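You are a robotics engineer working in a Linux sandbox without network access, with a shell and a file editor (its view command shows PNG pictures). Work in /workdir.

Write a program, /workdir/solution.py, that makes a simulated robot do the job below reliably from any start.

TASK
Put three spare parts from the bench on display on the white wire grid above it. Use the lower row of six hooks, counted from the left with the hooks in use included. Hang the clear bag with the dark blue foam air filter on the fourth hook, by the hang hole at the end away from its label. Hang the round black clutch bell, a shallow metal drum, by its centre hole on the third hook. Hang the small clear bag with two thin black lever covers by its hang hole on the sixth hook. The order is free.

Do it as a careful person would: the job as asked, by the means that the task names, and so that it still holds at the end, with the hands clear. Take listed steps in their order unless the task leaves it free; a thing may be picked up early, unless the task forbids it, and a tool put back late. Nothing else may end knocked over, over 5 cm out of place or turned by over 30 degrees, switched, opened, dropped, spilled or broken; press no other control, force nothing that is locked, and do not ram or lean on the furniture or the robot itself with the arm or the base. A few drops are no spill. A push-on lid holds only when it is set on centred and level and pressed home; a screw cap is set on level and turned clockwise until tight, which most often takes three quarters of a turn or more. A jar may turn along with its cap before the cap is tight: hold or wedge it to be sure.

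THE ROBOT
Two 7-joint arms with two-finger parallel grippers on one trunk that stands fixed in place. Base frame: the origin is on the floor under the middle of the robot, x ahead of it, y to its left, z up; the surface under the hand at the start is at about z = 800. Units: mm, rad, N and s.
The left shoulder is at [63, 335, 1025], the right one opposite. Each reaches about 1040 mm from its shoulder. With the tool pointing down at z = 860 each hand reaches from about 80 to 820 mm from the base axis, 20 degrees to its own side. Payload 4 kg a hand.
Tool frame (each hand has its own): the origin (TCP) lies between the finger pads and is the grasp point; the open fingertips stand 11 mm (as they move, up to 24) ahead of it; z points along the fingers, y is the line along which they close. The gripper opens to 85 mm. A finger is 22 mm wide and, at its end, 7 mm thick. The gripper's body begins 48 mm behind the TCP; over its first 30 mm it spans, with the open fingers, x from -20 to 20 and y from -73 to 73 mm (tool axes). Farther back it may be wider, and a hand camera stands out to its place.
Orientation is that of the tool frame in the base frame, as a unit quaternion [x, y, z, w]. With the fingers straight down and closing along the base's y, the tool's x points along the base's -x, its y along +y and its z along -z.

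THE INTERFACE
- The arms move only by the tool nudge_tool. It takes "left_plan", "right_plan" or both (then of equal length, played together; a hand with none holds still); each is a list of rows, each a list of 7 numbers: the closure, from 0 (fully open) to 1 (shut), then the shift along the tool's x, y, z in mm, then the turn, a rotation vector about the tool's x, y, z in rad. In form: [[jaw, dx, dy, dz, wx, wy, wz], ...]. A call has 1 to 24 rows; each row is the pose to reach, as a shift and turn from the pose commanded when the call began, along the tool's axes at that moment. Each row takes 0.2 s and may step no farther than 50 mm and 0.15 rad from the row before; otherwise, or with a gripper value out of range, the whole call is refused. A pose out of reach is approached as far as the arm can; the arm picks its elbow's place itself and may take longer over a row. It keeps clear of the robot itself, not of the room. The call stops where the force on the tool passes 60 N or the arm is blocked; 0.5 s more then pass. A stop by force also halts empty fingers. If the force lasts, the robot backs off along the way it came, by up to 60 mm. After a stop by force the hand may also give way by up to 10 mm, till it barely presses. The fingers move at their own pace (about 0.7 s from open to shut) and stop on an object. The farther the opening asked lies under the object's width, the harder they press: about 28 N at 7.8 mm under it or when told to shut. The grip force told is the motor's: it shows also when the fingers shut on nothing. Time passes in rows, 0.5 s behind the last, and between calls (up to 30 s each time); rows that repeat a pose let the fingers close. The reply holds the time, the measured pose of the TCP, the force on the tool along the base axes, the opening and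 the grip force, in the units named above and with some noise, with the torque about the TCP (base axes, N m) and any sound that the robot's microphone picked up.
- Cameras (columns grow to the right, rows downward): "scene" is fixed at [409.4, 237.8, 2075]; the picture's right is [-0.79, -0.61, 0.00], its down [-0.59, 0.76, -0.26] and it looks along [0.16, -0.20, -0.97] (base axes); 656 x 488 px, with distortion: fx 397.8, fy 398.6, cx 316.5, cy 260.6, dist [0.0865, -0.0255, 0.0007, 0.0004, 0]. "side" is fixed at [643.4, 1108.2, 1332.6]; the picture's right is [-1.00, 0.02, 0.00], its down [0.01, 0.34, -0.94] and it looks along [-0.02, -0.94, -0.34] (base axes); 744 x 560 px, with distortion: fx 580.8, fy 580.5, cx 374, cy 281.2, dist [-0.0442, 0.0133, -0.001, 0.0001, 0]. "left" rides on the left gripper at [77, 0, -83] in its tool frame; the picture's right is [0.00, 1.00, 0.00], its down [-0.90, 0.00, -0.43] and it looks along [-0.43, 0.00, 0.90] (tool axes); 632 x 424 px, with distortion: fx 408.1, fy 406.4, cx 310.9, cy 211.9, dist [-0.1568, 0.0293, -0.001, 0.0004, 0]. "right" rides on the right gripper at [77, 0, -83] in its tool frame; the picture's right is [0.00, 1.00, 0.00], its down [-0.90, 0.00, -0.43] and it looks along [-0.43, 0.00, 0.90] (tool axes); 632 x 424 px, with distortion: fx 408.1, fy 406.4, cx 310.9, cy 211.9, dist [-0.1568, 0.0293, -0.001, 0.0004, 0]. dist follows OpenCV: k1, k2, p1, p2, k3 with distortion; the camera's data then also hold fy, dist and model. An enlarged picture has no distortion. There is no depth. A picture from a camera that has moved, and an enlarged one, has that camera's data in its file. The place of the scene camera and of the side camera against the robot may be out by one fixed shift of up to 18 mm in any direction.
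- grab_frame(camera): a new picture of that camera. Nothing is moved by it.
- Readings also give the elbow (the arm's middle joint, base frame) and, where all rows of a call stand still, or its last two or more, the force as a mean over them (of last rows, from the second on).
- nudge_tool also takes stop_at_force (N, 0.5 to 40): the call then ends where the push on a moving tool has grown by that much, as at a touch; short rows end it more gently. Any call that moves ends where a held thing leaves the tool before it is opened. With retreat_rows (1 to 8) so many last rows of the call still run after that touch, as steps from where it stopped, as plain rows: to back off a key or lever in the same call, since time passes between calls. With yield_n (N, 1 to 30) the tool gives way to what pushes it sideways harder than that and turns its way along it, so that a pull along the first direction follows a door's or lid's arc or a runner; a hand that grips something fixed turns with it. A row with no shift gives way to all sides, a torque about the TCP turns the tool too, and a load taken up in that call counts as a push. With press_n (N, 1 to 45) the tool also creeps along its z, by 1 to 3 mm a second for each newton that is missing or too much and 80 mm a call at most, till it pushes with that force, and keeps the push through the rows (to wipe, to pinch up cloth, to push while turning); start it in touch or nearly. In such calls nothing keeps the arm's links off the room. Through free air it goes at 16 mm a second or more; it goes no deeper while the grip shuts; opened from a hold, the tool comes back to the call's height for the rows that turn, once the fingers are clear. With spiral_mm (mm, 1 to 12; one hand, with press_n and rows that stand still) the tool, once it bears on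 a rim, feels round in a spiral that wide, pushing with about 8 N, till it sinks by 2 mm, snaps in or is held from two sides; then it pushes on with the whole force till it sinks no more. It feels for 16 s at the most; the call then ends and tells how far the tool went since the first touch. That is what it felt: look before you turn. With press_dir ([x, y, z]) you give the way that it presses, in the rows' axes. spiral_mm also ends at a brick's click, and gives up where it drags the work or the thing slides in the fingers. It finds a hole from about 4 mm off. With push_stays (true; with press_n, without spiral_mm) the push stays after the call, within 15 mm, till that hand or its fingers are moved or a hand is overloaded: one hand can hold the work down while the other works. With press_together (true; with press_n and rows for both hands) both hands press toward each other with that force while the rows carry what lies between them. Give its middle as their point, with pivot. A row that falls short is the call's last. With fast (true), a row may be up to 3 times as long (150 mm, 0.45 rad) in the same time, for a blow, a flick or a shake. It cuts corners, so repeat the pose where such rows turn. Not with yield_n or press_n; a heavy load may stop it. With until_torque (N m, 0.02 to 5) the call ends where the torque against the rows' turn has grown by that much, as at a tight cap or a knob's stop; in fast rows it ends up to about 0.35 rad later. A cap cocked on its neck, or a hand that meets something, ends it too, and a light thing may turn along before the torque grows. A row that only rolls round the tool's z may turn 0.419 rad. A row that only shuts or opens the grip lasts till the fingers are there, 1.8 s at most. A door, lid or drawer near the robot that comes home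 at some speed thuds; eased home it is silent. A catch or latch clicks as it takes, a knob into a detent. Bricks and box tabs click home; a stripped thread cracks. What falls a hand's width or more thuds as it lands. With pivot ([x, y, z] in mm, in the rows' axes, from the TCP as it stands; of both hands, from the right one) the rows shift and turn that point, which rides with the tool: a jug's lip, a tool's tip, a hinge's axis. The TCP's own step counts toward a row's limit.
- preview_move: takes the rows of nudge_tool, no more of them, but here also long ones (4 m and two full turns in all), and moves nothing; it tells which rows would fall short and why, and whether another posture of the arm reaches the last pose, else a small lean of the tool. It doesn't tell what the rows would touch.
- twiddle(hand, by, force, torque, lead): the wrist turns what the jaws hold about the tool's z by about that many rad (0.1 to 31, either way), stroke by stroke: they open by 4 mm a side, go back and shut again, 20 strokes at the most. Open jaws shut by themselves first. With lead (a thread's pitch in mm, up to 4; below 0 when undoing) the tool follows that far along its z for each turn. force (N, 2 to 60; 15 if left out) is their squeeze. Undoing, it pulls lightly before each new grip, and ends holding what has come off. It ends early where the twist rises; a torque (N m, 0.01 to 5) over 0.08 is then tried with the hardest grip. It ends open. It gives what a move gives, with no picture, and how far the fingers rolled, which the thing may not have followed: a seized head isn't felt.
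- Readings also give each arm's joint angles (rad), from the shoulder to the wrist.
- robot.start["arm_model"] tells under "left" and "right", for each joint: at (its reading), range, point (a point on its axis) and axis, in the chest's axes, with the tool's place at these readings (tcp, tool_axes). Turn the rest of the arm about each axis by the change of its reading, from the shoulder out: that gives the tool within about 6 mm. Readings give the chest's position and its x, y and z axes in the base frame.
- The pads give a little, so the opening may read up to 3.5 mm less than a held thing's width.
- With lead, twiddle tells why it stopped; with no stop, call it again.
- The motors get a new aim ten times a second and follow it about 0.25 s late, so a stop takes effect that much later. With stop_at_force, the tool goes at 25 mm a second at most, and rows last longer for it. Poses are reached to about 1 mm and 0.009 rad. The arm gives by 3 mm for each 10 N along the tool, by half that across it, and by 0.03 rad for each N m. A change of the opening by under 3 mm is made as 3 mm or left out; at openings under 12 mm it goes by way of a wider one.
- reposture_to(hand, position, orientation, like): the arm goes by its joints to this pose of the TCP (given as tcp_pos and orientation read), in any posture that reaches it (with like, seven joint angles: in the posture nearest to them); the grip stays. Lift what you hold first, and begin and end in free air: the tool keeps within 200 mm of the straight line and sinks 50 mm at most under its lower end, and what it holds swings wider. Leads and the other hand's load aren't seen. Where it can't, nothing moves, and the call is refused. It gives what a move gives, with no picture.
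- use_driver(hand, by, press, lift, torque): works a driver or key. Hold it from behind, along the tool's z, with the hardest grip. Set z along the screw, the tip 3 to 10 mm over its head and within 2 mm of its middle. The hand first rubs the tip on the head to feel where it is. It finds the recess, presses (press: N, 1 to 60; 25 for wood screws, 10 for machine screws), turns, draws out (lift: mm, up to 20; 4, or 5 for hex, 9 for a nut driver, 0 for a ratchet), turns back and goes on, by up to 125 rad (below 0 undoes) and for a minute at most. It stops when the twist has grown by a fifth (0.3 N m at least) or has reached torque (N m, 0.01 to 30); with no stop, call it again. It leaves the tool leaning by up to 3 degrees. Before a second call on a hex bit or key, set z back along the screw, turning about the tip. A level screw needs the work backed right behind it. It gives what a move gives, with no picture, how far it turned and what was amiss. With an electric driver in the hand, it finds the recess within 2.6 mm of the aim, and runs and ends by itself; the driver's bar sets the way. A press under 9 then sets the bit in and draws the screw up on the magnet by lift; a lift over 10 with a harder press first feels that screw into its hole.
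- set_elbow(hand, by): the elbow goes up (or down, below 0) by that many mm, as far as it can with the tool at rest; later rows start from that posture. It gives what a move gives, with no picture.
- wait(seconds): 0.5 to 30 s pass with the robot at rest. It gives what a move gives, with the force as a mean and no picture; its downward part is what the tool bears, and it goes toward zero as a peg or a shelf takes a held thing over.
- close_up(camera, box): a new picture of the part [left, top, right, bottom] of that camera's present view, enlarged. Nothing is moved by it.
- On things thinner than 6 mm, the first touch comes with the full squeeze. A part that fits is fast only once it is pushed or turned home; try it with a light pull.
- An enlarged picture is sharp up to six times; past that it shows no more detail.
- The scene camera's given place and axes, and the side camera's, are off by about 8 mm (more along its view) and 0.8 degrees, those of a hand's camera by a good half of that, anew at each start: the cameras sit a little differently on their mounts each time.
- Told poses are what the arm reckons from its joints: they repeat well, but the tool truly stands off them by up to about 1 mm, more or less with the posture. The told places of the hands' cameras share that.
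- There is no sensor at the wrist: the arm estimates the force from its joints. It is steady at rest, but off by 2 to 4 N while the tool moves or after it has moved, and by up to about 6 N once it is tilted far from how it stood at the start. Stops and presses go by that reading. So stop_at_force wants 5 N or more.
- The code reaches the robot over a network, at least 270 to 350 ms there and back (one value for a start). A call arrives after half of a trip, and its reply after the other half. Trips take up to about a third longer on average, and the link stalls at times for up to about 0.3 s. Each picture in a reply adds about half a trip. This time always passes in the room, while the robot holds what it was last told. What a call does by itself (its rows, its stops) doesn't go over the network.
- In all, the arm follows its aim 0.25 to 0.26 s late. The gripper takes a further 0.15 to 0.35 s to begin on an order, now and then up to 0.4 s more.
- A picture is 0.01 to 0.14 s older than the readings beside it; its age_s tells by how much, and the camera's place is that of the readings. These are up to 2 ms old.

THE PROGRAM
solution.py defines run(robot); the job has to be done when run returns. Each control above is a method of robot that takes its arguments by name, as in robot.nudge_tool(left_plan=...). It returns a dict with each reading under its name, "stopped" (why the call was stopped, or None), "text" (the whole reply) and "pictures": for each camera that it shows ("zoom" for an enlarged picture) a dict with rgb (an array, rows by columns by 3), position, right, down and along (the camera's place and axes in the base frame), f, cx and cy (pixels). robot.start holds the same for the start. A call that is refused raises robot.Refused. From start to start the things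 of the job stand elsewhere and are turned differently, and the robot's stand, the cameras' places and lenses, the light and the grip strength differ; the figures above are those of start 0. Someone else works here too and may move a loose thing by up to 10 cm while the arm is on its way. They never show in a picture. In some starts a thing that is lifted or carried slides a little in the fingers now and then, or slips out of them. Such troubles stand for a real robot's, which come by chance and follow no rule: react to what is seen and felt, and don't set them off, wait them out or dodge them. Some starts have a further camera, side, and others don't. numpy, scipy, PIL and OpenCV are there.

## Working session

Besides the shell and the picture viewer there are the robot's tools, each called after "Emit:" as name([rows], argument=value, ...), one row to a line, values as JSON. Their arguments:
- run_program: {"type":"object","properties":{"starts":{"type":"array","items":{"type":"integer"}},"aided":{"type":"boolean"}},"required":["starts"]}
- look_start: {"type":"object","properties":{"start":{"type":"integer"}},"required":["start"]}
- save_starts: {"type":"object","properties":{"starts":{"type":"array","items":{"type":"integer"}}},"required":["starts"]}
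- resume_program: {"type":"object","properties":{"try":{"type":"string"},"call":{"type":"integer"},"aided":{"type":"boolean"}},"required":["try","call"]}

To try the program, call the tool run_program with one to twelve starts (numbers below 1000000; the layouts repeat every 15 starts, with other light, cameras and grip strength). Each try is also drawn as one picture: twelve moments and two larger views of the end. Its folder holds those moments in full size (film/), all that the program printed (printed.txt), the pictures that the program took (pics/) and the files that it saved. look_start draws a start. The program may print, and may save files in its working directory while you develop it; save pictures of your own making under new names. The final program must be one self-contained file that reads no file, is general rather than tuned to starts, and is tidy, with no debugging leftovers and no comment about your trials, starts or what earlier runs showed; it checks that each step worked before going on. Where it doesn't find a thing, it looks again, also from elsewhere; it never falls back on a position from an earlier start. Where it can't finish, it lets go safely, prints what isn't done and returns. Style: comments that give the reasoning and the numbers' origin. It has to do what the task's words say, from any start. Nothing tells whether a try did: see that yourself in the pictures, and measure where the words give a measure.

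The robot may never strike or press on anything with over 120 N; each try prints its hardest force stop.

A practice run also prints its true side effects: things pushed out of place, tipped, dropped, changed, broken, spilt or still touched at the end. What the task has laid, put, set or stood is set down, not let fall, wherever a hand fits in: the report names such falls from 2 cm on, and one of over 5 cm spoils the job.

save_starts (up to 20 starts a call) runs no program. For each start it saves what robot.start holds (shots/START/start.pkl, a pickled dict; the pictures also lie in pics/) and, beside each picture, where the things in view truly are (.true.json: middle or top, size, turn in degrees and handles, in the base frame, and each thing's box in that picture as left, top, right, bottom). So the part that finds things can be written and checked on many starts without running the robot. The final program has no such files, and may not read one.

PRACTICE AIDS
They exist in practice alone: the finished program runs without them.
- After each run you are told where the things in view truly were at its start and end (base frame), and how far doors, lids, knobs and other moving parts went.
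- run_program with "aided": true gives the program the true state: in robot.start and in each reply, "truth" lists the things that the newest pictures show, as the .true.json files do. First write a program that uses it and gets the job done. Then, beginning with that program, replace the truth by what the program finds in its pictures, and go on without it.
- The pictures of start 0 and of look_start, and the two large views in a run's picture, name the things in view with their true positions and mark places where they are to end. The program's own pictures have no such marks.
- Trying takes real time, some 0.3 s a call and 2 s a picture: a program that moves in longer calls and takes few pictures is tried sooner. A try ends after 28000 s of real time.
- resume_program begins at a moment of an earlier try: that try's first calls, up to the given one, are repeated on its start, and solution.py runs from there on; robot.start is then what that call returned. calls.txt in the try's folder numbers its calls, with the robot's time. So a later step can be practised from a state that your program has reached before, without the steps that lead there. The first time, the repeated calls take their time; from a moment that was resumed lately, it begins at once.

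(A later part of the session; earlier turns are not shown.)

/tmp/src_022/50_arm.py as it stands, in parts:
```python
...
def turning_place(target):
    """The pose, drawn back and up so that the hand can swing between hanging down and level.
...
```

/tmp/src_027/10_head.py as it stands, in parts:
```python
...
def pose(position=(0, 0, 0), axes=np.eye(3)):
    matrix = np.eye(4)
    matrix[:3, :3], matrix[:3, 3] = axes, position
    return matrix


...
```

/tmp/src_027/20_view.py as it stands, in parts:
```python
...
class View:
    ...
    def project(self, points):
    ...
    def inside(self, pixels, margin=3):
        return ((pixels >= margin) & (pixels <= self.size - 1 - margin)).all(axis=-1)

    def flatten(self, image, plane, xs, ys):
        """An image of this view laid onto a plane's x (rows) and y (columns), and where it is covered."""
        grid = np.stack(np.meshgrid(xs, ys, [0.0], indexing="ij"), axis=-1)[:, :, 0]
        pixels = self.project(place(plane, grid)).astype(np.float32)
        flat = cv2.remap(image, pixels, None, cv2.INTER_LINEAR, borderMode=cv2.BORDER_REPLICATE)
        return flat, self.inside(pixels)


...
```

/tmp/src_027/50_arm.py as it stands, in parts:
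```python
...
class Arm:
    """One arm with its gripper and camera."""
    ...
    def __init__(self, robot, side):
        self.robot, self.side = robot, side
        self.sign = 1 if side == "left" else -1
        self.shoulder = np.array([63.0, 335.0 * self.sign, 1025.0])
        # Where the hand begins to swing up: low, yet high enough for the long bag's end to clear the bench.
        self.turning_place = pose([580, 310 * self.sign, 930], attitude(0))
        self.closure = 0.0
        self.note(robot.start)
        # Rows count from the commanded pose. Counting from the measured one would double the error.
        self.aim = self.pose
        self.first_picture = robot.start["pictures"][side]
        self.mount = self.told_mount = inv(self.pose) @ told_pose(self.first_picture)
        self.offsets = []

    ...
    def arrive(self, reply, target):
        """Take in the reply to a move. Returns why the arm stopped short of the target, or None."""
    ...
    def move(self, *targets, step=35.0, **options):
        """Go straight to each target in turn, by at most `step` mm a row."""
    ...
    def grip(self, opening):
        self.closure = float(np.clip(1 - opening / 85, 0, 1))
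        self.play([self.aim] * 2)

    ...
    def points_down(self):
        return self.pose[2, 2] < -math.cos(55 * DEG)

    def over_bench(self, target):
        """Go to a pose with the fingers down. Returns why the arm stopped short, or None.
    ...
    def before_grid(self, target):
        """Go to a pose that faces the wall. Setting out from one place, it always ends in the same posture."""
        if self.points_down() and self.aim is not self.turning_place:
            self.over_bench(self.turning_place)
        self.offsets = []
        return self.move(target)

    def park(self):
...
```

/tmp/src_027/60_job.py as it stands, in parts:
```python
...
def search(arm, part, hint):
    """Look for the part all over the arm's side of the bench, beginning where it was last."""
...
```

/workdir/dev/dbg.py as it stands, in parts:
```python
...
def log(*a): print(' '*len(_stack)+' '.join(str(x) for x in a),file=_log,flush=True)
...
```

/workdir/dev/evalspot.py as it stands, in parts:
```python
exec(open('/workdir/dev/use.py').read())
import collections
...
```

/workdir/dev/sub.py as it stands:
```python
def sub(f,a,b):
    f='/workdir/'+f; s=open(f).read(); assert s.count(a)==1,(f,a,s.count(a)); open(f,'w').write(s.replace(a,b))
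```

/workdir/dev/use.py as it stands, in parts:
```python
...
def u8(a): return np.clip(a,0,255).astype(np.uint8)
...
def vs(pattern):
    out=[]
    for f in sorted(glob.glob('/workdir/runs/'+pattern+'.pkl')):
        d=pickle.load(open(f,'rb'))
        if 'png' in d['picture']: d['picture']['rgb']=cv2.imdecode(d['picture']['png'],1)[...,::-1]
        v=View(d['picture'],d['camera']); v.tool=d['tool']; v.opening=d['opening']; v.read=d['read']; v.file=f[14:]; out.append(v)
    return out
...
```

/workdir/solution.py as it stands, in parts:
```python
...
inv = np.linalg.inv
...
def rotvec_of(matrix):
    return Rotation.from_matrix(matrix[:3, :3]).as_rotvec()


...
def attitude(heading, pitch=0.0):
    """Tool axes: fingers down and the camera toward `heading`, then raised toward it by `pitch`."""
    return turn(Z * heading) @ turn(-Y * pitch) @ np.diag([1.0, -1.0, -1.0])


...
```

View /workdir/runs/028_start207/film.png

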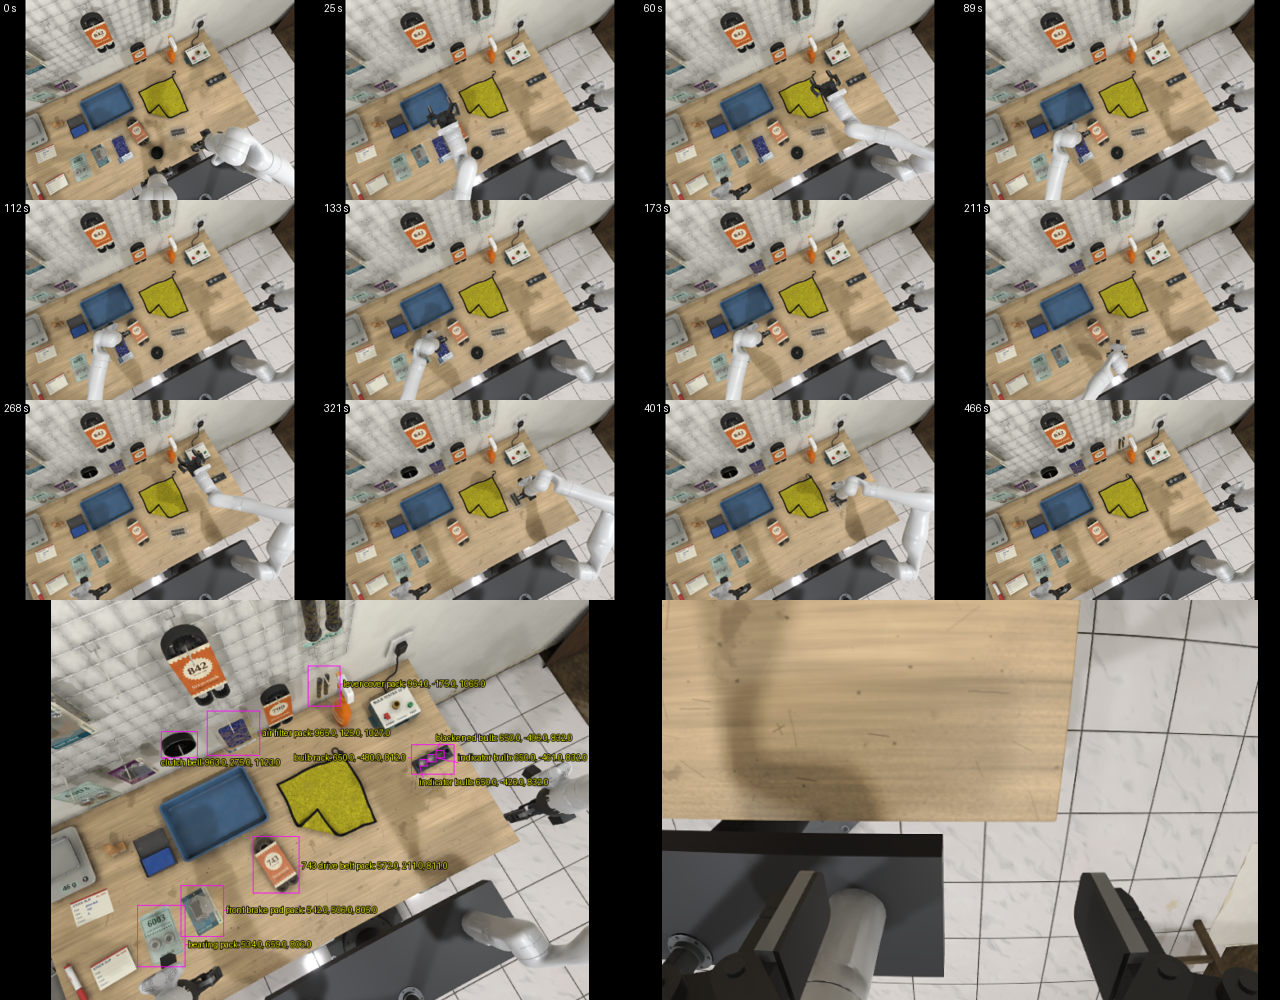

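```bash
cd /workdir; cat > /tmp/a.py <<'E'
exec(open('/workdir/dev/use.py').read())
V=vs('028_start207/v0[5-8]*')
ims=[]
xs,ys=np.arange(900,740,-.6),np.arange(-110,-270,-.6)
for v in V:
    if 'dist' not in v.picture: continue
    if not v.inside(v.project(np.array([830,-180,803.])),10) or (np.array([830,-180,803.])-v.eye)@v.camera[:3,2]<0: continue
    f,i=v.flatten(v.rgb,pose(803*Z),xs,ys)
    ims.append(cv2.putText(u8(f).copy(),v.file[13:],(5,15),0,.4,(255,0,0)))
for v in vs('028_start207/v0[01]*'):
    if 'dist' not in v.picture: continue
    if not v.inside(v.project(np.array([830,-180,803.])),10) or (np.array([830,-180,803.])-v.eye)@v.camera[:3,2]<0: continue
    f,i=v.flatten(v.rgb,pose(803*Z),xs,ys)
    ims.append(cv2.putText(u8(f).copy(),v.file[13:],(5,15),0,.4,(255,0,0)))
print(len(ims))
ims=ims[:10]
while len(ims)%5: ims.append(0*ims[0])
im=np.vstack([np.hstack(ims[i:i+5]) for i in range(0,len(ims),5)])
F=[cv2.imread(f)[...,::-1] for f in sorted(glob.glob('runs/028_start207/film/*'))[9:]]
print(F[0].shape)
F=np.hstack([cv2.resize(f[140:230,330:420],(im.shape[1]//3,)*2,interpolation=cv2.INTER_CUBIC) for f in F])
cv2.imwrite('/tmp/a.png',np.vstack([im[:,:F.shape[1]],F])[...,::-1])
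E
python3 /tmp/a.py
```

```text
4
(400, 640, 3)
```

View /tmp/a.png

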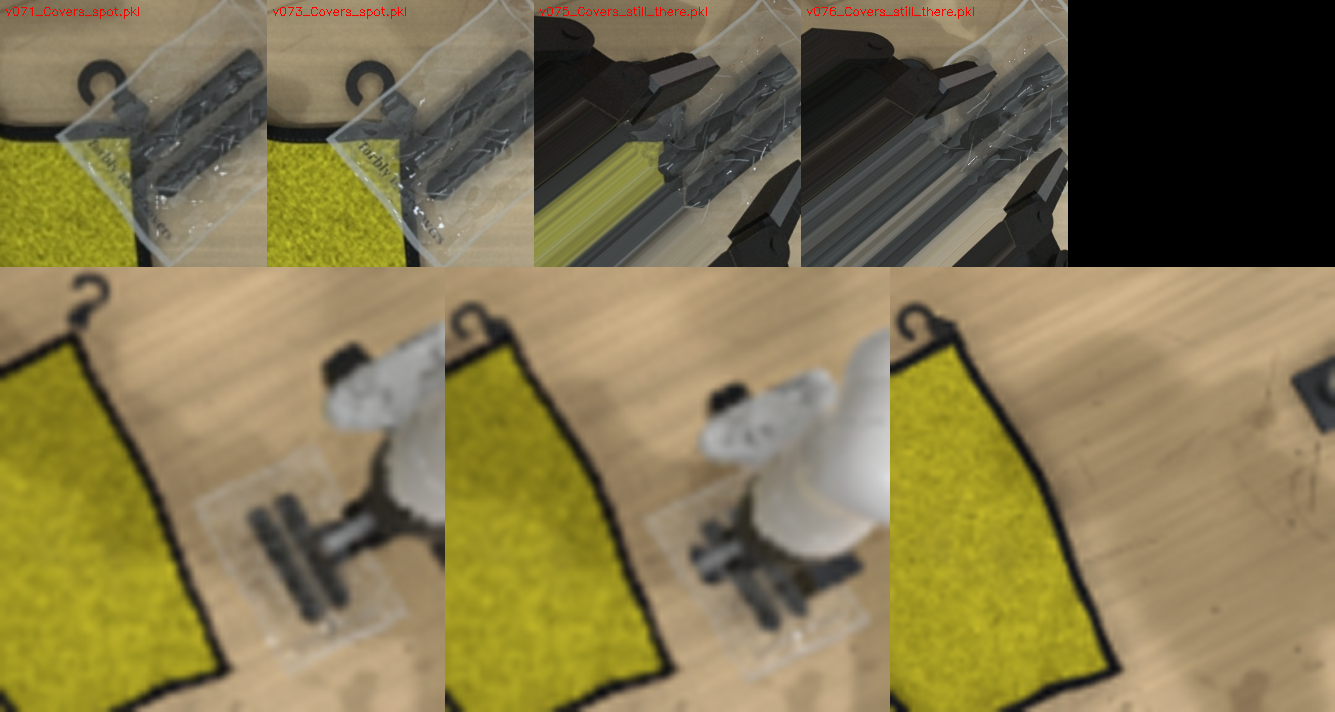

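```bash
cd /workdir; cat > dev/drops.py <<'E'
import re,sys,glob,numpy as np
for pat in sys.argv[1:]:
  for d in sorted(glob.glob(f'/workdir/runs/{pat}'),key=lambda s:int(s.split('start')[1])):
    L=open(d+'/log.txt').read().split('\n'); part=''; bend=None; tp=0; home=None
    for i,l in enumerate(L):
        m=re.search(r'pic v\d+_(Filter|Bell|Covers)',l)
        if m: part=m[1]
        m=re.search(r'= measure_hook \[(.*?)\]',l)
        if m: bend=np.array(m[1].split(),float)
        m=re.search(r'^ *\. \w t (\S+)',l)
        if m: t=float(m[1])
        if '= pick' in l or 'EXC pick' in l: tp=t
        if 'left the tool' in l:
            m=re.search(r'\[(.*?)\] e \[(.*?)\]',l); at=np.array(m[1].split(),float)+np.array(m[2].split(),float)
            land=next((re.search(r'TRUE (\[.*?\]) yaw (\S+) tilt (\S+)',x).groups() for x in L[i:] if re.search(r'= (search|let_go).*TRUE',x)),None)
            print(d.split('/')[-1][4:],part,'at',at.round(),'lands',land,'hook',bend[:2].round())
E
python3 dev/drops.py '027_*' '028_*'
```

```text
start2 Covers at [ 572. -168.  917.] lands ('[565.0, -159.0, 811.0]', '25.0', '4') hook [ 980. -175.]
start3 Bell at [ 719.  245. 1039.] lands ('[734.0, 233.0, 812.0]', '-83.0', '0') hook [930. 175.]
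start27 Filter at [559. 360. 896.] lands ('[534.0, 359.0, 808.0]', '3.0', '0') hook [931. 125.]
start27 Filter at [555. 330. 921.] lands ('[518.0, 344.0, 808.0]', '0.0', '0') hook [931. 125.]
start105 Bell at [581. 310. 931.] lands ('[590.0, 307.0, 812.0]', '114.0', '0') hook [930. 225.]
start105 Bell at [654. 288. 987.] lands ('[617.0, 300.0, 812.0]', '116.0', '0') hook [930. 225.]
start105 Covers at [322. -79. 886.] lands ('[318.0, -98.0, 808.0]', '-23.0', '0') hook [ 930. -225.]
start105 Covers at [ 471. -162.  925.] lands ('[481.0, -144.0, 808.0]', '5.0', '0') hook [ 930. -225.]
start105 Covers at [ 562. -262.  932.] lands ('[567.0, -239.0, 812.0]', '-6.0', '13') hook [ 930. -225.]
start105 Covers at [ 567. -245.  909.] lands ('[566.0, -233.0, 813.0]', '-3.0', '3') hook [ 930. -225.]
start112 Covers at [ 738. -262. 1019.] lands ('[778.0, -264.0, 812.0]', '25.0', '5') hook [ 931. -227.]
start120 Covers at [ 550. -248.  930.] lands ('[553.0, -263.0, 808.0]', '0.0', '0') hook [ 930. -225.]
start120 Covers at [ 580. -310.  930.] lands ('[592.0, -306.0, 808.0]', '15.0', '0') hook [ 930. -225.]
start124 Bell at [392. 354. 934.] lands ('[381.0, 355.0, 812.0]', '103.0', '0') hook [930. 225.]
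start124 Bell at [377. 356. 903.] lands ('[376.0, 371.0, 812.0]', '111.0', '0') hook [930. 225.]
start124 Covers at [ 535. -231.  924.] lands ('[538.0, -236.0, 812.0]', '19.0', '5') hook [ 929. -224.]
start124 Covers at [ 576. -302.  929.] lands ('[580.0, -329.0, 808.0]', '3.0', '0') hook [ 929. -224.]
start204 Bell at [378.  35. 903.] lands ('[380.0, 34.0, 812.0]', '254.0', '0') hook [930. 174.]
start204 Bell at [378.  36. 903.] lands ('[381.0, 35.0, 812.0]', '253.0', '0') hook [930. 174.]
start205 Covers at [ 442. -279.  942.] lands ('[427.0, -250.0, 808.0]', '50.0', '0') hook [ 930. -275.]
start207 Covers at [ 577. -294.  929.] lands ('[587.0, -270.0, 808.0]', '0.0', '0') hook [ 930. -176.]
start207 Covers at [ 725. -240. 1011.] lands ('[822.0, -234.0, 811.0]', '-50.0', '3') hook [ 930. -176.]
start209 Filter at [605. 279. 840.] lands ('[576.0, 267.0, 808.0]', '-2.0', '0') hook [931.  75.]
start209 Covers at [ 578. -300.  928.] lands ('[591.0, -290.0, 808.0]', '-2.0', '0') hook [ 930. -224.]
start209 Covers at [ 774. -250. 1038.] lands ('[919.0, -224.0, 808.0]', '17.0', '0') hook [ 930. -224.]
start210 Bell at [309. 407. 895.] lands ('[312.0, 404.0, 812.0]', '139.0', '0') hook [930. 224.]
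```

```bash
cd /workdir; cat > /tmp/e.py <<'E'
exec(open('dev/sub.py').read())
sub('src/50_arm.py','''        self.turning_place = pose([580, 310 * self.sign, 930], attitude(0))
''','''        # Straight ahead of it lie the tray and the middle of the cloth, which catch what may slip out.
        self.turning_place = pose([580, 290 if side == "left" else -100, 930], attitude(0))
''')
sub('src/50_arm.py','''        if self.points_down() and self.aim is not self.turning_place:
            self.over_bench(self.turning_place)
        self.offsets = []
        return self.move(target)
''','''        way = [target]
        if self.points_down():
            if self.aim is not self.turning_place:
                self.over_bench(self.turning_place)
            way.insert(0, pose([-40, self.turning_place[1, 3] - target[1, 3], 0]) @ target)
        self.offsets = []
        return self.move(*way)
''')
E
python3 /tmp/e.py
cat > dev/drop.py <<'E'

# ---- development only: lets the part go on purpose on the way to the hook, to practise the recovery
_drop={'left':{}, 'rng':None, 'part':None}
NDROP=2
_thread=thread
def thread(arm,part,bend,held):
    if _drop['rng'] is None: _drop['rng']=np.random.default_rng(int(arm.first_picture['rgb'].sum())%100000)
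    n=_drop['left'].setdefault(part.name,NDROP)
    if n>0:
        _drop['left'][part.name]-=1; _drop['part']=part
    try: return _thread(arm,part,bend,held)
    finally: _drop['part']=None
_play=Arm.play
def play(self,poses,**o):
    part=_drop['part']
    if part is None or len(poses)<8: return _play(self,poses,**o)
    _drop['part']=None
    k=int(_drop['rng'].integers(2,len(poses)+1))
    poses=(poses+[poses[-1]]*4)[:k+4]
    # rows in two batches at most; the fingers open in row k
    first=max(0,len(poses)-18)
    if first: _play(self,poses[:first])
    steps=[inv(self.aim)@t for t in poses[first:]]
    rows=[[1.0 if i+first<k-1 else max(0,1-(part.width+12)/85),*s[:3,3].tolist(),*rotvec_of(s).tolist()] for i,s in enumerate(steps)]
    self.arrive(self.robot.nudge_tool(**{self.side+'_plan':rows}),poses[-1])
    log('HARNESS left the tool',poses[min(k+1,len(poses)-1)][:3,3],'e [0 0 0]')
    self.grip(0)
    return 'dropped'
Arm.play=play
E
cat src/*.py dev/dbg.py dev/drop.py > solution.py
```

```text
(no output)
```

Emit:
run_program(starts=[200,201,202,203,206,208], aided=true)

```text
start 200: the program ran to its end; ended at 1052 s after 573 calls; force stops 0; side effects: lever covers was dropped, not set down; filter bag was dropped, not set down; clutch bell was dropped, not set down; picture: runs/029_start200/film.png
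truly, at the start (base frame, mm): air filter pack middle [621.0, 330.0, 808.0], turned -90.0 degrees; fourth lower bench hook top [980.0, 75.0, 1130.0], turned -90.0 degrees; clutch bell middle [429.0, 431.0, 812.0], turned 124.0 degrees; third lower bench hook top [980.0, 225.0, 1130.0], turned -90.0 degrees; lever cover pack middle [400.0, -109.0, 808.0], turned -14.0 degrees; sixth lower bench hook top [980.0, -225.0, 1130.0], turned -90.0 degrees
truly, at the end (base frame, mm): air filter pack middle [952.0, 235.0, 826.0], turned 1.0 degrees; fourth lower bench hook top [980.0, 75.0, 1130.0], turned -90.0 degrees; clutch bell middle [840.0, 289.0, 848.0], turned -61.0 degrees; third lower bench hook top [980.0, 225.0, 1130.0], turned -90.0 degrees; lever cover pack middle [965.0, -225.0, 1065.0], turned -90.0 degrees; sixth lower bench hook top [980.0, -225.0, 1130.0], turned -90.0 degrees; indicator bulb middle [650.0, -476.0, 832.0], turned 180.0 degrees; indicator bulb middle [650.0, -511.0, 832.0], turned 180.0 degrees; blackened bulb middle [650.0, -546.0, 832.0], turned 180.0 degrees; front brake pad pack middle [632.0, 476.0, 805.0], turned -87.0 degrees; bulb rack middle [650.0, -530.0, 812.0], turned 180.0 degrees; bearing pack middle [624.0, 629.0, 806.0], turned -93.0 degrees
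truly, parts that move: plugs drawer slides from 0 (shut) to 330 (open) mm: 0 at the start, 0 to 0 on the way, 0 at the end; sundries drawer slides from 0 (shut) to 330 (open) mm: 0 at the start, 0 to 0 on the way, 0 at the end; degreaser spray bottle trigger turns from 0 (shut) to 20 (open) degrees: -0 at the start, -0 to -0 on the way, -0 at the end; tester power switch turns from -12 (shut) to 12 (open) degrees: -12 at the start, -12 to -12 on the way, -12 at the end; test button slides from 0 (shut) to 4 (open) mm: -0 at the start, -0 to -0 on the way, -0 at the end; parts scale tare button slides from 0 (shut) to 2 (open) mm: -0 at the start, -0 to -0 on the way, -0 at the end
the bag with the air filter: it no longer lay under the hand
the bag with the air filter: it did not get to the grid
the bag with the air filter: it did not get to the grid
the bag with the air filter: it lies out of reach
the bag with the air filter: it lies out of reach
the bag with the air filter: it lies out of reach
the bag with the air filter: it lies out of reach
the bag with the air filter: it lies out of reach
the bag with the air filter: it lies out of reach
the bag with the air filter: it lies out of reach
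the bag with the air filter: it lies out of reach
the bag with the air filter: it lies out of reach
the bag with the air filter: it lies out of reach
the bag with the air filter: it lies out of reach
the bag with the air filter: it lies out of reach
the bag with the air filter: it kept getting away
the clutch bell: it did not get to the grid
the clutch bell: it was not found on the bench
the bag of lever covers: it did not get to the grid
the bag of lever covers: it has to be fetched back first
the bag of lever covers: it did not get to the grid
the bag of lever covers: it has to be fetched back first
the bag of lever covers: seen hanging on hook 6
the bag with the air filter: it lies out of reach
the bag with the air filter: it lies out of reach
the bag with the air filter: it lies out of reach
the bag with the air filter: it lies out of reach
the bag with the air filter: it lies out of reach
the bag with the air filter: it lies out of reach
the bag with the air filter: it lies out of reach
the bag with the air filter: it lies out of reach
the bag with the air filter: it lies out of reach
the bag with the air filter: it lies out of reach
the bag with the air filter: it lies out of reach
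the bag with the air filter: it lies out of reach
the bag with the air filter: it lies out of reach
the bag with the air filter: it lies out of reach
the bag with the air filter: it lies out of reach
the bag with the air filter: it kept getting away
the clutch bell: it was not found on the bench
NOT DONE: the bag with the air filter is not on hook 4
NOT DONE: the clutch bell is not on hook 3

start 201: the program ran to its end; ended at 1025 s after 520 calls; force stops 0; side effects: lever covers was dropped, not set down; clutch bell was dropped, not set down; filter bag was dropped, not set down; picture: runs/029_start201/film.png
truly, at the start (base frame, mm): air filter pack middle [623.0, 260.0, 808.0], turned -90.0 degrees; fourth lower bench hook top [1030.0, 25.0, 1130.0], turned -90.0 degrees; clutch bell middle [486.0, 42.0, 812.0], turned -166.0 degrees; third lower bench hook top [1030.0, 175.0, 1130.0], turned -90.0 degrees; lever cover pack middle [421.0, -134.0, 808.0], turned 86.0 degrees; sixth lower bench hook top [1030.0, -275.0, 1130.0], turned -90.0 degrees
truly, at the end (base frame, mm): air filter pack middle [1015.0, 25.0, 1027.0], turned -90.0 degrees; fourth lower bench hook top [1030.0, 25.0, 1130.0], turned -90.0 degrees; clutch bell middle [1043.0, 139.0, 834.0], turned -125.0 degrees; third lower bench hook top [1030.0, 175.0, 1130.0], turned -90.0 degrees; lever cover pack middle [1014.0, -275.0, 1065.0], turned -90.0 degrees; sixth lower bench hook top [1030.0, -275.0, 1130.0], turned -90.0 degrees; front brake pad pack middle [634.0, 406.0, 805.0], turned -87.0 degrees; indicator bulb middle [700.0, -527.0, 832.0], turned 180.0 degrees; indicator bulb middle [700.0, -562.0, 832.0], turned 180.0 degrees; blackened bulb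 middle [700.0, -597.0, 832.0], turned 180.0 degrees; bulb rack middle [700.0, -580.0, 812.0], turned 180.0 degrees; sundries drawer middle [493.0, -382.0, 679.0], slid to 0.0 (shut 0.0, open 330.0)
truly, parts that move: sundries drawer slides from 0 (shut) to 330 (open) mm: 0 at the start, 0 to 0 on the way, 0 at the end; plugs drawer slides from 0 (shut) to 330 (open) mm: 0 at the start, 0 to 0 on the way, 0 at the end; brakes drawer slides from 0 (shut) to 330 (open) mm: 0 at the start, 0 to 0 on the way, 0 at the end; degreaser spray bottle trigger turns from 0 (shut) to 20 (open) degrees: -0 at the start, -0 to -0 on the way, -0 at the end; tester power switch turns from -12 (shut) to 12 (open) degrees: -12 at the start, -12 to -12 on the way, -12 at the end; test button slides from 0 (shut) to 4 (open) mm: -0 at the start, -0 to -0 on the way, -0 at the end; parts scale tare button slides from 0 (shut) to 2 (open) mm: -0 at the start, -0 to -0 on the way, -0 at the end
the bag with the air filter: it did not get to the grid
the bag with the air filter: it has to be fetched back first
the bag with the air filter: it did not get to the grid
the bag with the air filter: seen hanging on hook 4
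the clutch bell: it did not get to the grid
the clutch bell: it lies out of reach
the clutch bell: it lies out of reach
the clutch bell: it lies out of reach
the clutch bell: it lies out of reach
the clutch bell: it lies out of reach
the clutch bell: it lies out of reach
the clutch bell: it lies out of reach
the clutch bell: it lies out of reach
the clutch bell: it lies out of reach
the clutch bell: it lies out of reach
the clutch bell: it lies out of reach
the clutch bell: it lies out of reach
the clutch bell: it lies out of reach
the clutch bell: it lies out of reach
the clutch bell: it kept getting away
the bag of lever covers: it did not get to the grid
the bag of lever covers: it has to be fetched back first
the bag of lever covers: it did not get to the grid
the bag of lever covers: it has to be fetched back first
the bag of lever covers: seen hanging on hook 6
the clutch bell: it lies out of reach
the clutch bell: it lies out of reach
the clutch bell: it lies out of reach
the clutch bell: it lies out of reach
the clutch bell: it lies out of reach
the clutch bell: it lies out of reach
the clutch bell: it lies out of reach
the clutch bell: it lies out of reach
the clutch bell: it lies out of reach
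the clutch bell: it lies out of reach
the clutch bell: it lies out of reach
the clutch bell: it lies out of reach
the clutch bell: it lies out of reach
the clutch bell: it lies out of reach
the clutch bell: it lies out of reach
the clutch bell: it kept getting away
NOT DONE: the clutch bell is not on hook 3

start 202: the program ran to its end; ended at 1052 s after 586 calls; force stops 0; side effects: clutch bell was dropped, not set down; lever covers was dropped, not set down; filter bag was dropped, not set down; picture: runs/029_start202/film.png
truly, at the start (base frame, mm): air filter pack middle [532.0, 310.0, 808.0], turned -90.0 degrees; fourth lower bench hook top [980.0, 75.0, 1130.0], turned -90.0 degrees; clutch bell middle [340.0, 463.0, 812.0], turned 45.0 degrees; third lower bench hook top [980.0, 225.0, 1130.0], turned -90.0 degrees; lever cover pack middle [350.0, -64.0, 808.0], turned -52.0 degrees; sixth lower bench hook top [980.0, -225.0, 1130.0], turned -90.0 degrees
truly, at the end (base frame, mm): air filter pack middle [851.0, 296.0, 828.0], turned -93.0 degrees; fourth lower bench hook top [980.0, 75.0, 1130.0], turned -90.0 degrees; clutch bell middle [960.0, 225.0, 1123.0], turned -102.0 degrees; third lower bench hook top [980.0, 225.0, 1130.0], turned -90.0 degrees; lever cover pack middle [964.0, -225.0, 1065.0], turned -90.0 degrees; sixth lower bench hook top [980.0, -225.0, 1130.0], turned -90.0 degrees; front brake pad pack middle [543.0, 456.0, 805.0], turned -87.0 degrees; bearing pack middle [535.0, 609.0, 806.0], turned -93.0 degrees; indicator bulb middle [650.0, -476.0, 832.0], turned 180.0 degrees; indicator bulb middle [650.0, -511.0, 832.0], turned 180.0 degrees; blackened bulb middle [650.0, -546.0, 832.0],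 turned 180.0 degrees; bulb rack middle [650.0, -530.0, 812.0], turned 180.0 degrees
truly, parts that move: plugs drawer slides from 0 (shut) to 330 (open) mm: 0 at the start, 0 to 0 on the way, 0 at the end; sundries drawer slides from 0 (shut) to 330 (open) mm: 0 at the start, 0 to 0 on the way, 0 at the end; degreaser spray bottle trigger turns from 0 (shut) to 20 (open) degrees: -0 at the start, -0 to -0 on the way, -0 at the end; tester power switch turns from -12 (shut) to 12 (open) degrees: -12 at the start, -12 to -12 on the way, -12 at the end; test button slides from 0 (shut) to 4 (open) mm: -0 at the start, -0 to -0 on the way, -0 at the end
 longer where it had been seen
the bag with the air filter: it was no longer where it had been seen
the bag with the air filter: it was no longer where it had been seen
the bag with the air filter: it was no longer where it had been seen
the bag with the air filter: it was no longer where it had been seen
the bag with the air filter: it was no longer where it had been seen
the bag with the air filter: it was no longer where it had been seen
the bag with the air filter: it was no longer where it had been seen
the bag with the air filter: it was no longer where it had been seen
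the bag with the air filter: it was no longer where it had been seen
the bag with the air filter: it was no longer where it had been seen
the bag with the air filter: it was no longer where it had been seen
the bag with the air filter: it was no longer where it had been seen
the bag with the air filter: it kept getting away
the clutch bell: it did not get to the grid
the clutch bell: it did not get to the grid
the clutch bell: it was no longer where it had been seen
the clutch bell: seen hanging on hook 3
the bag of lever covers: it did not get to the grid
the bag of lever covers: it has to be fetched back first
the bag of lever covers: it did not get to the grid
the bag of lever covers: it has to be fetched back first
the bag of lever covers: seen hanging on hook 6
the bag with the air filter: it was no longer where it had been seen
the bag with the air filter: it was no longer where it had been seen
the bag with the air filter: it was no longer where it had been seen
the bag with the air filter: it was no longer where it had been seen
the bag with the air filter: it was no longer where it had been seen
the bag with the air filter: it was no longer where it had been seen
the bag with the air filter: it was no longer where it had been seen
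the bag with the air filter: it was no longer where it had been seen
the bag with the air filter: it was no longer where it had been seen
the bag with the air filter: it was no longer where it had been seen
the bag with the air filter: it was no longer where it had been seen
the bag with the air filter: it was no longer where it had been seen
the bag with the air filter: it was no longer where it had been seen
the bag with the air filter: it was no longer where it had been seen
the bag with the air filter: it was no longer where it had been seen
the bag with the air filter: it kept getting away
NOT DONE: the bag with the air filter is not on hook 4

start 203: the program ran to its end; ended at 1138 s after 559 calls; force stops 0; side effects: lever covers was dropped, not set down; clutch bell was dropped, not set down; picture: runs/029_start203/film.png
truly, at the start (base frame, mm): air filter pack middle [520.0, 360.0, 808.0], turned -90.0 degrees; fourth lower bench hook top [980.0, 125.0, 1130.0], turned -90.0 degrees; clutch bell middle [312.0, 379.0, 812.0], turned 71.0 degrees; third lower bench hook top [980.0, 275.0, 1130.0], turned -90.0 degrees; lever cover pack middle [430.0, 44.0, 808.0], turned 169.0 degrees; sixth lower bench hook top [980.0, -175.0, 1130.0], turned -90.0 degrees
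truly, at the end (base frame, mm): air filter pack middle [966.0, 125.0, 1027.0], turned -85.0 degrees; fourth lower bench hook top [980.0, 125.0, 1130.0], turned -90.0 degrees; clutch bell middle [735.0, 429.0, 848.0], turned -92.0 degrees; third lower bench hook top [980.0, 275.0, 1130.0], turned -90.0 degrees; lever cover pack middle [965.0, -175.0, 1065.0], turned -90.0 degrees; sixth lower bench hook top [980.0, -175.0, 1130.0], turned -90.0 degrees; front brake pad pack middle [531.0, 506.0, 805.0], turned -87.0 degrees; bearing pack middle [523.0, 659.0, 806.0], turned -93.0 degrees; blackened bulb middle [650.0, -496.0, 832.0], turned 180.0 degrees; indicator bulb middle [650.0, -461.0, 832.0], turned 180.0 degrees; indicator bulb middle [650.0, -426.0, 832.0], turned 180.0 degrees; bulb rack middle [650.0, -480.0, 812.0], turned 180.0 degrees; 743 drive belt pack middle [561.0, 210.0, 811.0], turned -83.0 degrees
truly, parts that move: plugs drawer slides from 0 (shut) to 330 (open) mm: 0 at the start, 0 to 0 on the way, 0 at the end; sundries drawer slides from 0 (shut) to 330 (open) mm: 0 at the start, 0 to 0 on the way, 0 at the end; degreaser spray bottle trigger turns from 0 (shut) to 20 (open) degrees: -0 at the start, -0 to -0 on the way, -0 at the end; tester power switch turns from -12 (shut) to 12 (open) degrees: -12 at the start, -12 to -12 on the way, -12 at the end; test button slides from 0 (shut) to 4 (open) mm: -0 at the start, -0 to -0 on the way, -0 at the end
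the bag with the air filter: it slid toward the fingertips
the bag with the air filter: it was not in the fingers
the bag with the air filter: it no longer lay under the hand
the bag with the air filter: it did not get to the grid
the bag with the air filter: it did not get to the grid
the bag with the air filter: it has to be fetched back first
the bag with the air filter: seen hanging on hook 4
the clutch bell: it was not in the fingers
the clutch bell: it did not get to the grid
the clutch bell: it has to be fetched back first
the clutch bell: it slid toward the fingertips
the clutch bell: it slid toward the fingertips
the clutch bell: it did not get to the grid
the clutch bell: it was not found on the bench
the bag of lever covers: it did not get to the grid
the bag of lever covers: it did not get to the grid
the bag of lever covers: seen hanging on hook 6
the clutch bell: it was not found on the bench
NOT DONE: the clutch bell is not on hook 3

start 206: the program ran to its end; ended at 1873 s after 912 calls; force stops 0; side effects: lever covers was dropped, not set down; clutch bell was dropped, not set down; filter bag was dropped, not set down; picture: runs/029_start206/film.png
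truly, at the start (base frame, mm): air filter pack middle [524.0, 310.0, 808.0], turned -90.0 degrees; fourth lower bench hook top [980.0, 75.0, 1130.0], turned -90.0 degrees; clutch bell middle [317.0, 320.0, 812.0], turned -47.0 degrees; third lower bench hook top [980.0, 225.0, 1130.0], turned -90.0 degrees; lever cover pack middle [353.0, 116.0, 808.0], turned -33.0 degrees; sixth lower bench hook top [980.0, -225.0, 1130.0], turned -90.0 degrees
truly, at the end (base frame, mm): air filter pack middle [764.0, 304.0, 828.0], turned -81.0 degrees; fourth lower bench hook top [980.0, 75.0, 1130.0], turned -90.0 degrees; clutch bell middle [962.0, 224.0, 1123.0], turned -90.0 degrees; third lower bench hook top [980.0, 225.0, 1130.0], turned -90.0 degrees; lever cover pack middle [963.0, -126.0, 808.0], turned -40.0 degrees; sixth lower bench hook top [980.0, -225.0, 1130.0], turned -90.0 degrees; front brake pad pack middle [535.0, 456.0, 805.0], turned -87.0 degrees; bearing pack middle [527.0, 609.0, 806.0], turned -93.0 degrees; indicator bulb middle [650.0, -476.0, 832.0], turned 180.0 degrees; indicator bulb middle [650.0, -511.0, 832.0], turned 180.0 degrees; blackened bulb middle [650.0, -546.0, 832.0], turned 180.0 degrees; bulb rack middle [650.0, -530.0, 812.0], turned 180.0 degrees; stock slip pad middle [503.0, 780.0, 804.0], turned -87.0 degrees
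truly, parts that move: plugs drawer slides from 0 (shut) to 330 (open) mm: 0 at the start, 0 to 0 on the way, 0 at the end; sundries drawer slides from 0 (shut) to 330 (open) mm: 0 at the start, 0 to 0 on the way, 0 at the end; degreaser spray bottle trigger turns from 0 (shut) to 20 (open) degrees: -0 at the start, -0 to -0 on the way, -0 at the end; tester power switch turns from -12 (shut) to 12 (open) degrees: -12 at the start, -12 to -12 on the way, -12 at the end; test button slides from 0 (shut) to 4 (open) mm: -0 at the start, -0 to -0 on the way, -0 at the end
t to the grid
the bag of lever covers: it lies out of reach
the bag of lever covers: it lies out of reach
the bag of lever covers: it lies out of reach
the bag of lever covers: it lies out of reach
the bag of lever covers: it lies out of reach
the bag of lever covers: it lies out of reach
the bag of lever covers: it lies out of reach
the bag of lever covers: it lies out of reach
the bag of lever covers: it lies out of reach
the bag of lever covers: it lies out of reach
the bag of lever covers: it lies out of reach
the bag of lever covers: it lies out of reach
the bag of lever covers: it lies out of reach
the bag of lever covers: it kept getting away
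the bag with the air filter: it no longer lay under the hand
the bag with the air filter: it was no longer where it had been seen
the bag with the air filter: it no longer lay under the hand
the bag with the air filter: it was no longer where it had been seen
the bag with the air filter: it no longer lay under the hand
the bag with the air filter: it no longer lay under the hand
the bag with the air filter: it no longer lay under the hand
the bag with the air filter: it no longer lay under the hand
the bag with the air filter: it has to be fetched back first
the bag with the air filter: it no longer lay under the hand
the bag with the air filter: it has to be fetched back first
the bag with the air filter: it did not get to the grid
the bag with the air filter: it was no longer where it had been seen
the bag with the air filter: it was no longer where it had been seen
the bag with the air filter: it was no longer where it had been seen
the bag with the air filter: it kept getting away
the bag of lever covers: it lies out of reach
the bag of lever covers: it lies out of reach
the bag of lever covers: it lies out of reach
the bag of lever covers: it lies out of reach
the bag of lever covers: it lies out of reach
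the bag of lever covers: it lies out of reach
the bag of lever covers: it lies out of reach
the bag of lever covers: it lies out of reach
the bag of lever covers: it lies out of reach
the bag of lever covers: it lies out of reach
the bag of lever covers: it lies out of reach
the bag of lever covers: it lies out of reach
the bag of lever covers: it lies out of reach
the bag of lever covers: it lies out of reach
the bag of lever covers: it lies out of reach
the bag of lever covers: it kept getting away
NOT DONE: the bag with the air filter is not on hook 4
NOT DONE: the bag of lever covers is not on hook 6

start 208: the program ran to its end; ended at 1687 s after 868 calls; force stops 0; side effects: filter bag was dropped, not set down; clutch bell was dropped, not set down; lever covers was dropped, not set down; picture: runs/029_start208/film.png
truly, at the start (base frame, mm): air filter pack middle [583.0, 310.0, 808.0], turned -90.0 degrees; fourth lower bench hook top [980.0, 75.0, 1130.0], turned -90.0 degrees; clutch bell middle [312.0, 451.0, 812.0], turned 71.0 degrees; third lower bench hook top [980.0, 225.0, 1130.0], turned -90.0 degrees; lever cover pack middle [356.0, -67.0, 808.0], turned -15.0 degrees; sixth lower bench hook top [980.0, -225.0, 1130.0], turned -90.0 degrees
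truly, at the end (base frame, mm): air filter pack middle [862.0, 313.0, 828.0], turned 86.0 degrees; fourth lower bench hook top [980.0, 75.0, 1130.0], turned -90.0 degrees; clutch bell middle [719.0, 287.0, 812.0], turned 43.0 degrees; third lower bench hook top [980.0, 225.0, 1130.0], turned -90.0 degrees; lever cover pack middle [965.0, -225.0, 1065.0], turned 90.0 degrees; sixth lower bench hook top [980.0, -225.0, 1130.0], turned -90.0 degrees; front brake pad pack middle [594.0, 456.0, 805.0], turned -87.0 degrees; indicator bulb middle [650.0, -476.0, 832.0], turned 180.0 degrees; bearing pack middle [586.0, 609.0, 806.0], turned -93.0 degrees; indicator bulb middle [650.0, -511.0, 832.0], turned 180.0 degrees; blackened bulb middle [650.0, -546.0, 832.0], turned 180.0 degrees; bulb rack middle [650.0, -530.0, 812.0], turned 180.0 degrees
truly, parts that move: plugs drawer slides from 0 (shut) to 330 (open) mm: 0 at the start, 0 to 0 on the way, 0 at the end; sundries drawer slides from 0 (shut) to 330 (open) mm: 0 at the start, 0 to 0 on the way, 0 at the end; degreaser spray bottle trigger turns from 0 (shut) to 20 (open) degrees: -0 at the start, -0 to -0 on the way, -0 at the end; tester power switch turns from -12 (shut) to 12 (open) degrees: -12 at the start, -12 to -12 on the way, -12 at the end; test button slides from 0 (shut) to 4 (open) mm: -0 at the start, -0 to -0 on the way, -0 at the end
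lutch bell: it no longer lay under the hand
the clutch bell: it no longer lay under the hand
the clutch bell: it no longer lay under the hand
the clutch bell: it no longer lay under the hand
the clutch bell: it no longer lay under the hand
the clutch bell: it kept getting away
the bag of lever covers: it did not get to the grid
the bag of lever covers: it has to be fetched back first
the bag of lever covers: it did not get to the grid
the bag of lever covers: it has to be fetched back first
the bag of lever covers: seen hanging on hook 6
the bag with the air filter: it was no longer where it had been seen
the bag with the air filter: it was no longer where it had been seen
the bag with the air filter: it was no longer where it had been seen
the bag with the air filter: it was no longer where it had been seen
the bag with the air filter: it was no longer where it had been seen
the bag with the air filter: it was no longer where it had been seen
the bag with the air filter: it was no longer where it had been seen
the bag with the air filter: it was no longer where it had been seen
the bag with the air filter: it was no longer where it had been seen
the bag with the air filter: it was no longer where it had been seen
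the bag with the air filter: it was no longer where it had been seen
the bag with the air filter: it was no longer where it had been seen
the bag with the air filter: it was no longer where it had been seen
the bag with the air filter: it was no longer where it had been seen
the bag with the air filter: it was no longer where it had been seen
the bag with the air filter: it kept getting away
the clutch bell: it no longer lay under the hand
the clutch bell: it no longer lay under the hand
the clutch bell: it no longer lay under the hand
the clutch bell: it no longer lay under the hand
the clutch bell: it no longer lay under the hand
the clutch bell: it no longer lay under the hand
the clutch bell: it no longer lay under the hand
the clutch bell: it no longer lay under the hand
the clutch bell: it no longer lay under the hand
the clutch bell: it no longer lay under the hand
the clutch bell: it no longer lay under the hand
the clutch bell: it no longer lay under the hand
the clutch bell: it no longer lay under the hand
the clutch bell: it no longer lay under the hand
the clutch bell: it no longer lay under the hand
the clutch bell: it kept getting away
NOT DONE: the bag with the air filter is not on hook 4
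NOT DONE: the clutch bell is not on hook 3
```

```bash
cd /workdir; python3 dev/drops.py '029_*'; python3 dev/stats.py '029_*' | sed 's/DROP\[[^]]*\]//g; s/\( moved\)\+/ moved/g' | cut -c1-400
```

```text
start200 Filter at [ 745.  290. 1027.] lands ('[745.0, 308.0, 835.0]', '-9.0', '17') hook [931.  74.]
start200 Filter at [ 861.  105. 1075.] lands ('[955.0, 231.0, 826.0]', '90.0', '169') hook [931.  74.]
start200 Bell at [ 871.  225. 1157.] lands ('[840.0, 289.0, 848.0]', '29.0', '90') hook [931. 225.]
start200 Covers at [ 740. -100. 1034.] lands ('[747.0, -97.0, 813.0]', '7.0', '0') hook [ 931. -225.]
start200 Covers at [ 860. -225. 1086.] lands ('[881.0, -215.0, 808.0]', '-11.0', '0') hook [ 931. -225.]
start201 Filter at [ 883.  257. 1074.] lands ('[963.0, 291.0, 836.0]', '1.0', '17') hook [981.  24.]
start201 Filter at [ 729.  290. 1002.] lands ('[723.0, 286.0, 825.0]', '1.0', '13') hook [981.  24.]
start201 Bell at [ 911.  203. 1156.] lands ('[1043.0, 139.0, 834.0]', '-35.0', '34') hook [981. 174.]
start201 Covers at [ 725. -100. 1008.] lands ('[719.0, -107.0, 818.0]', '-12.0', '5') hook [ 981. -274.]
start201 Covers at [ 773. -100. 1034.] lands ('[829.0, -100.0, 813.0]', '2.0', '0') hook [ 981. -274.]
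start202 Filter at [ 765.  290. 1039.] lands ('[803.0, 289.0, 828.0]', '1.0', '12') hook [930.  74.]
start202 Bell at [ 705.  290. 1043.] lands ('[658.0, 281.0, 812.0]', '90.0', '0') hook [930. 224.]
start202 Bell at [ 844.  268. 1155.] lands ('[953.0, 345.0, 841.0]', '88.0', '30') hook [930. 224.]
start202 Covers at [ 819. -100. 1086.] lands ('[897.0, -125.0, 808.0]', '12.0', '0') hook [ 930. -226.]
start202 Covers at [ 779. -100. 1061.] lands ('[813.0, -101.0, 813.0]', '11.0', '0') hook [ 930. -226.]
start203 Filter at [548. 360. 896.] lands ('[520.0, 360.0, 808.0]', '0.0', '0') hook [931. 124.]
start203 Filter at [662. 290. 978.] lands ('[597.0, 290.0, 821.0]', '-1.0', '20') hook [931. 124.]
start203 Filter at [ 828.  290. 1075.] lands ('[874.0, 353.0, 838.0]', '1.0', '17') hook [931. 124.]
start203 Bell at [330. 376. 910.] lands ('[323.0, 389.0, 812.0]', '160.0', '0') hook [931. 275.]
start203 Bell at [ 806.  290. 1134.] lands ('[963.0, 218.0, 812.0]', '12.0', '0') hook [931. 275.]
start203 Bell at [ 871.  274. 1157.] lands ('[735.0, 429.0, 848.0]', '-2.0', '90') hook [930. 274.]
start203 Covers at [ 675. -100.  991.] lands ('[676.0, -120.0, 813.0]', '-5.0', '0') hook [ 930. -175.]
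start203 Covers at [ 846. -150. 1085.] lands ('[676.0, -120.0, 813.0]', '-5.0', '0') hook [ 930. -175.]
start203 Covers at [ 680. -100.  995.] lands ('[660.0, -105.0, 813.0]', '-6.0', '0') hook [ 930. -175.]
start206 Filter at [ 724.  290. 1014.] lands ('[798.0, 297.0, 828.0]', '-40.0', '11') hook [930.  74.]
start206 Bell at [ 831.  290. 1155.] lands ('[886.0, 235.0, 839.0]', '64.0', '26') hook [931. 223.]
start206 Bell at [340. 258. 900.] lands ('[341.0, 253.0, 812.0]', '60.0', '0') hook [930. 223.]
start206 Bell at [ 756.  290. 1088.] lands ('[767.0, 260.0, 830.0]', '63.0', '20') hook [930. 223.]
start206 Covers at [419.  76. 930.] lands ('[440.0, 55.0, 814.0]', '38.0', '7') hook [ 931. -225.]
start206 Covers at [ 850. -194. 1086.] lands ('[963.0, -126.0, 808.0]', '50.0', '0') hook [ 931. -225.]
start206 Filter at [801. 270. 900.] lands ('[797.0, 297.0, 812.0]', '-73.0', '0') hook [930.  73.]
start206 Filter at [ 745.  290. 1026.] lands ('[764.0, 304.0, 828.0]', '9.0', '11') hook [930.  73.]
start208 Filter at [ 832.  259. 1075.] lands ('[913.0, 300.0, 835.0]', '220.0', '165') hook [930.  74.]
start208 Filter at [ 806.  290. 1063.] lands ('[862.0, 313.0, 828.0]', '176.0', '168') hook [930.  74.]
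start208 Bell at [ 705.  290. 1043.] lands ('[719.0, 287.0, 812.0]', '133.0', '0') hook [930. 224.]
start208 Covers at [ 858. -226. 1086.] lands ('[922.0, -196.0, 808.0]', '160.0', '180') hook [ 929. -226.]
start208 Covers at [ 760. -100. 1047.] lands ('[760.0, -98.0, 813.0]', '187.0', '180') hook [ 930. -226.]
start200 F h0.86,0.96 s0.84 q0.49 F6 [-28.7 13.8] moved   | B h0.93,0.92 s0.97 q0.39 F6 [ 3.9 15.9]  | C h0.86,0.85 s0.9 q0.28 F5 [-0.6 23.5] 0.5/12   | F h0.96 s1 q0.49 F6   | B h0.94 s1 q0.52 F6  
start201 F h0.88 s0.9 q0.51 F7 [-28.3 14.3][-26.9 14.2] 0.4/11   | B h0.92,0.94 s0.92 q0.44 F7 [ 4. 16.9]  | C h0.82 s0.76 q0.24 F8 [ 0.4 23.6] 1.0/11   | B h0.82 s1 q0.64 F6  
start202 F h0.89 s0.92 q0.48 F7 [-28.5 14.2]  | B h0.9,0.92 s0.91 q0.4 F8 [ 4.4 17. ][ 5.6 17.2] 1.3/20   | C h0.93,0.93 s0.85 q0.31 F5 [-0.3 23.8] 0.4/12   | F h0.85 s1 q0.94 F8  
start203 F h0.95 s0.75 q0.33 F4 [-27.2 24. ][-28.  16.7][-27.8 13.8] 0.1/12  moved   | B h0.94,0.95,0.96 s0.89 q0.38 F6 [ 4.2 16.1][ 4.3 19.1][ 4. 16.2][ 4.1 20. ][ 4.5 16. ]    | C h0.92 s0.87 q0.32 F4 [-0.1 23.7] 0.3/12    | B h0.95 s1 q0.38 F5  
start206 F h0.87 s0.87 q0.5 F4 [-28.3 13.6]  | B h0.95,0.9 s0.85 q0.42 F5 [ 4.1 16.2][ 7. 16.6][ 6.7 18.9][ 4.7 16.1][ 4.1 23.9][ 4.3 16. ] 2.3/21 moved  moved   | C h0.9,0.91 s0.88 q0.27 F4 [-0.6 23.8][-0.5 27.9][-0.9 23.6]   | F h0.87 s0.75 q0.69 F5 [-28.3 13.7] moved  moved REFUSED  | C h0.92 s1 q0.61 F4  
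start208 F h0.87 s0.88 q0.5 F5 [-28.  13.9] moved   | B h0.97 s0.95 q0.52 F6 [ 4.4 16.9]  moved | C h0.9,0.71 s0.91 q0.27 F5 [-0.1 23.5] 0.5/12   | F h0.91 s1 q0.49 F4   | B h0.88 s1 q0.53 F4  moved
```

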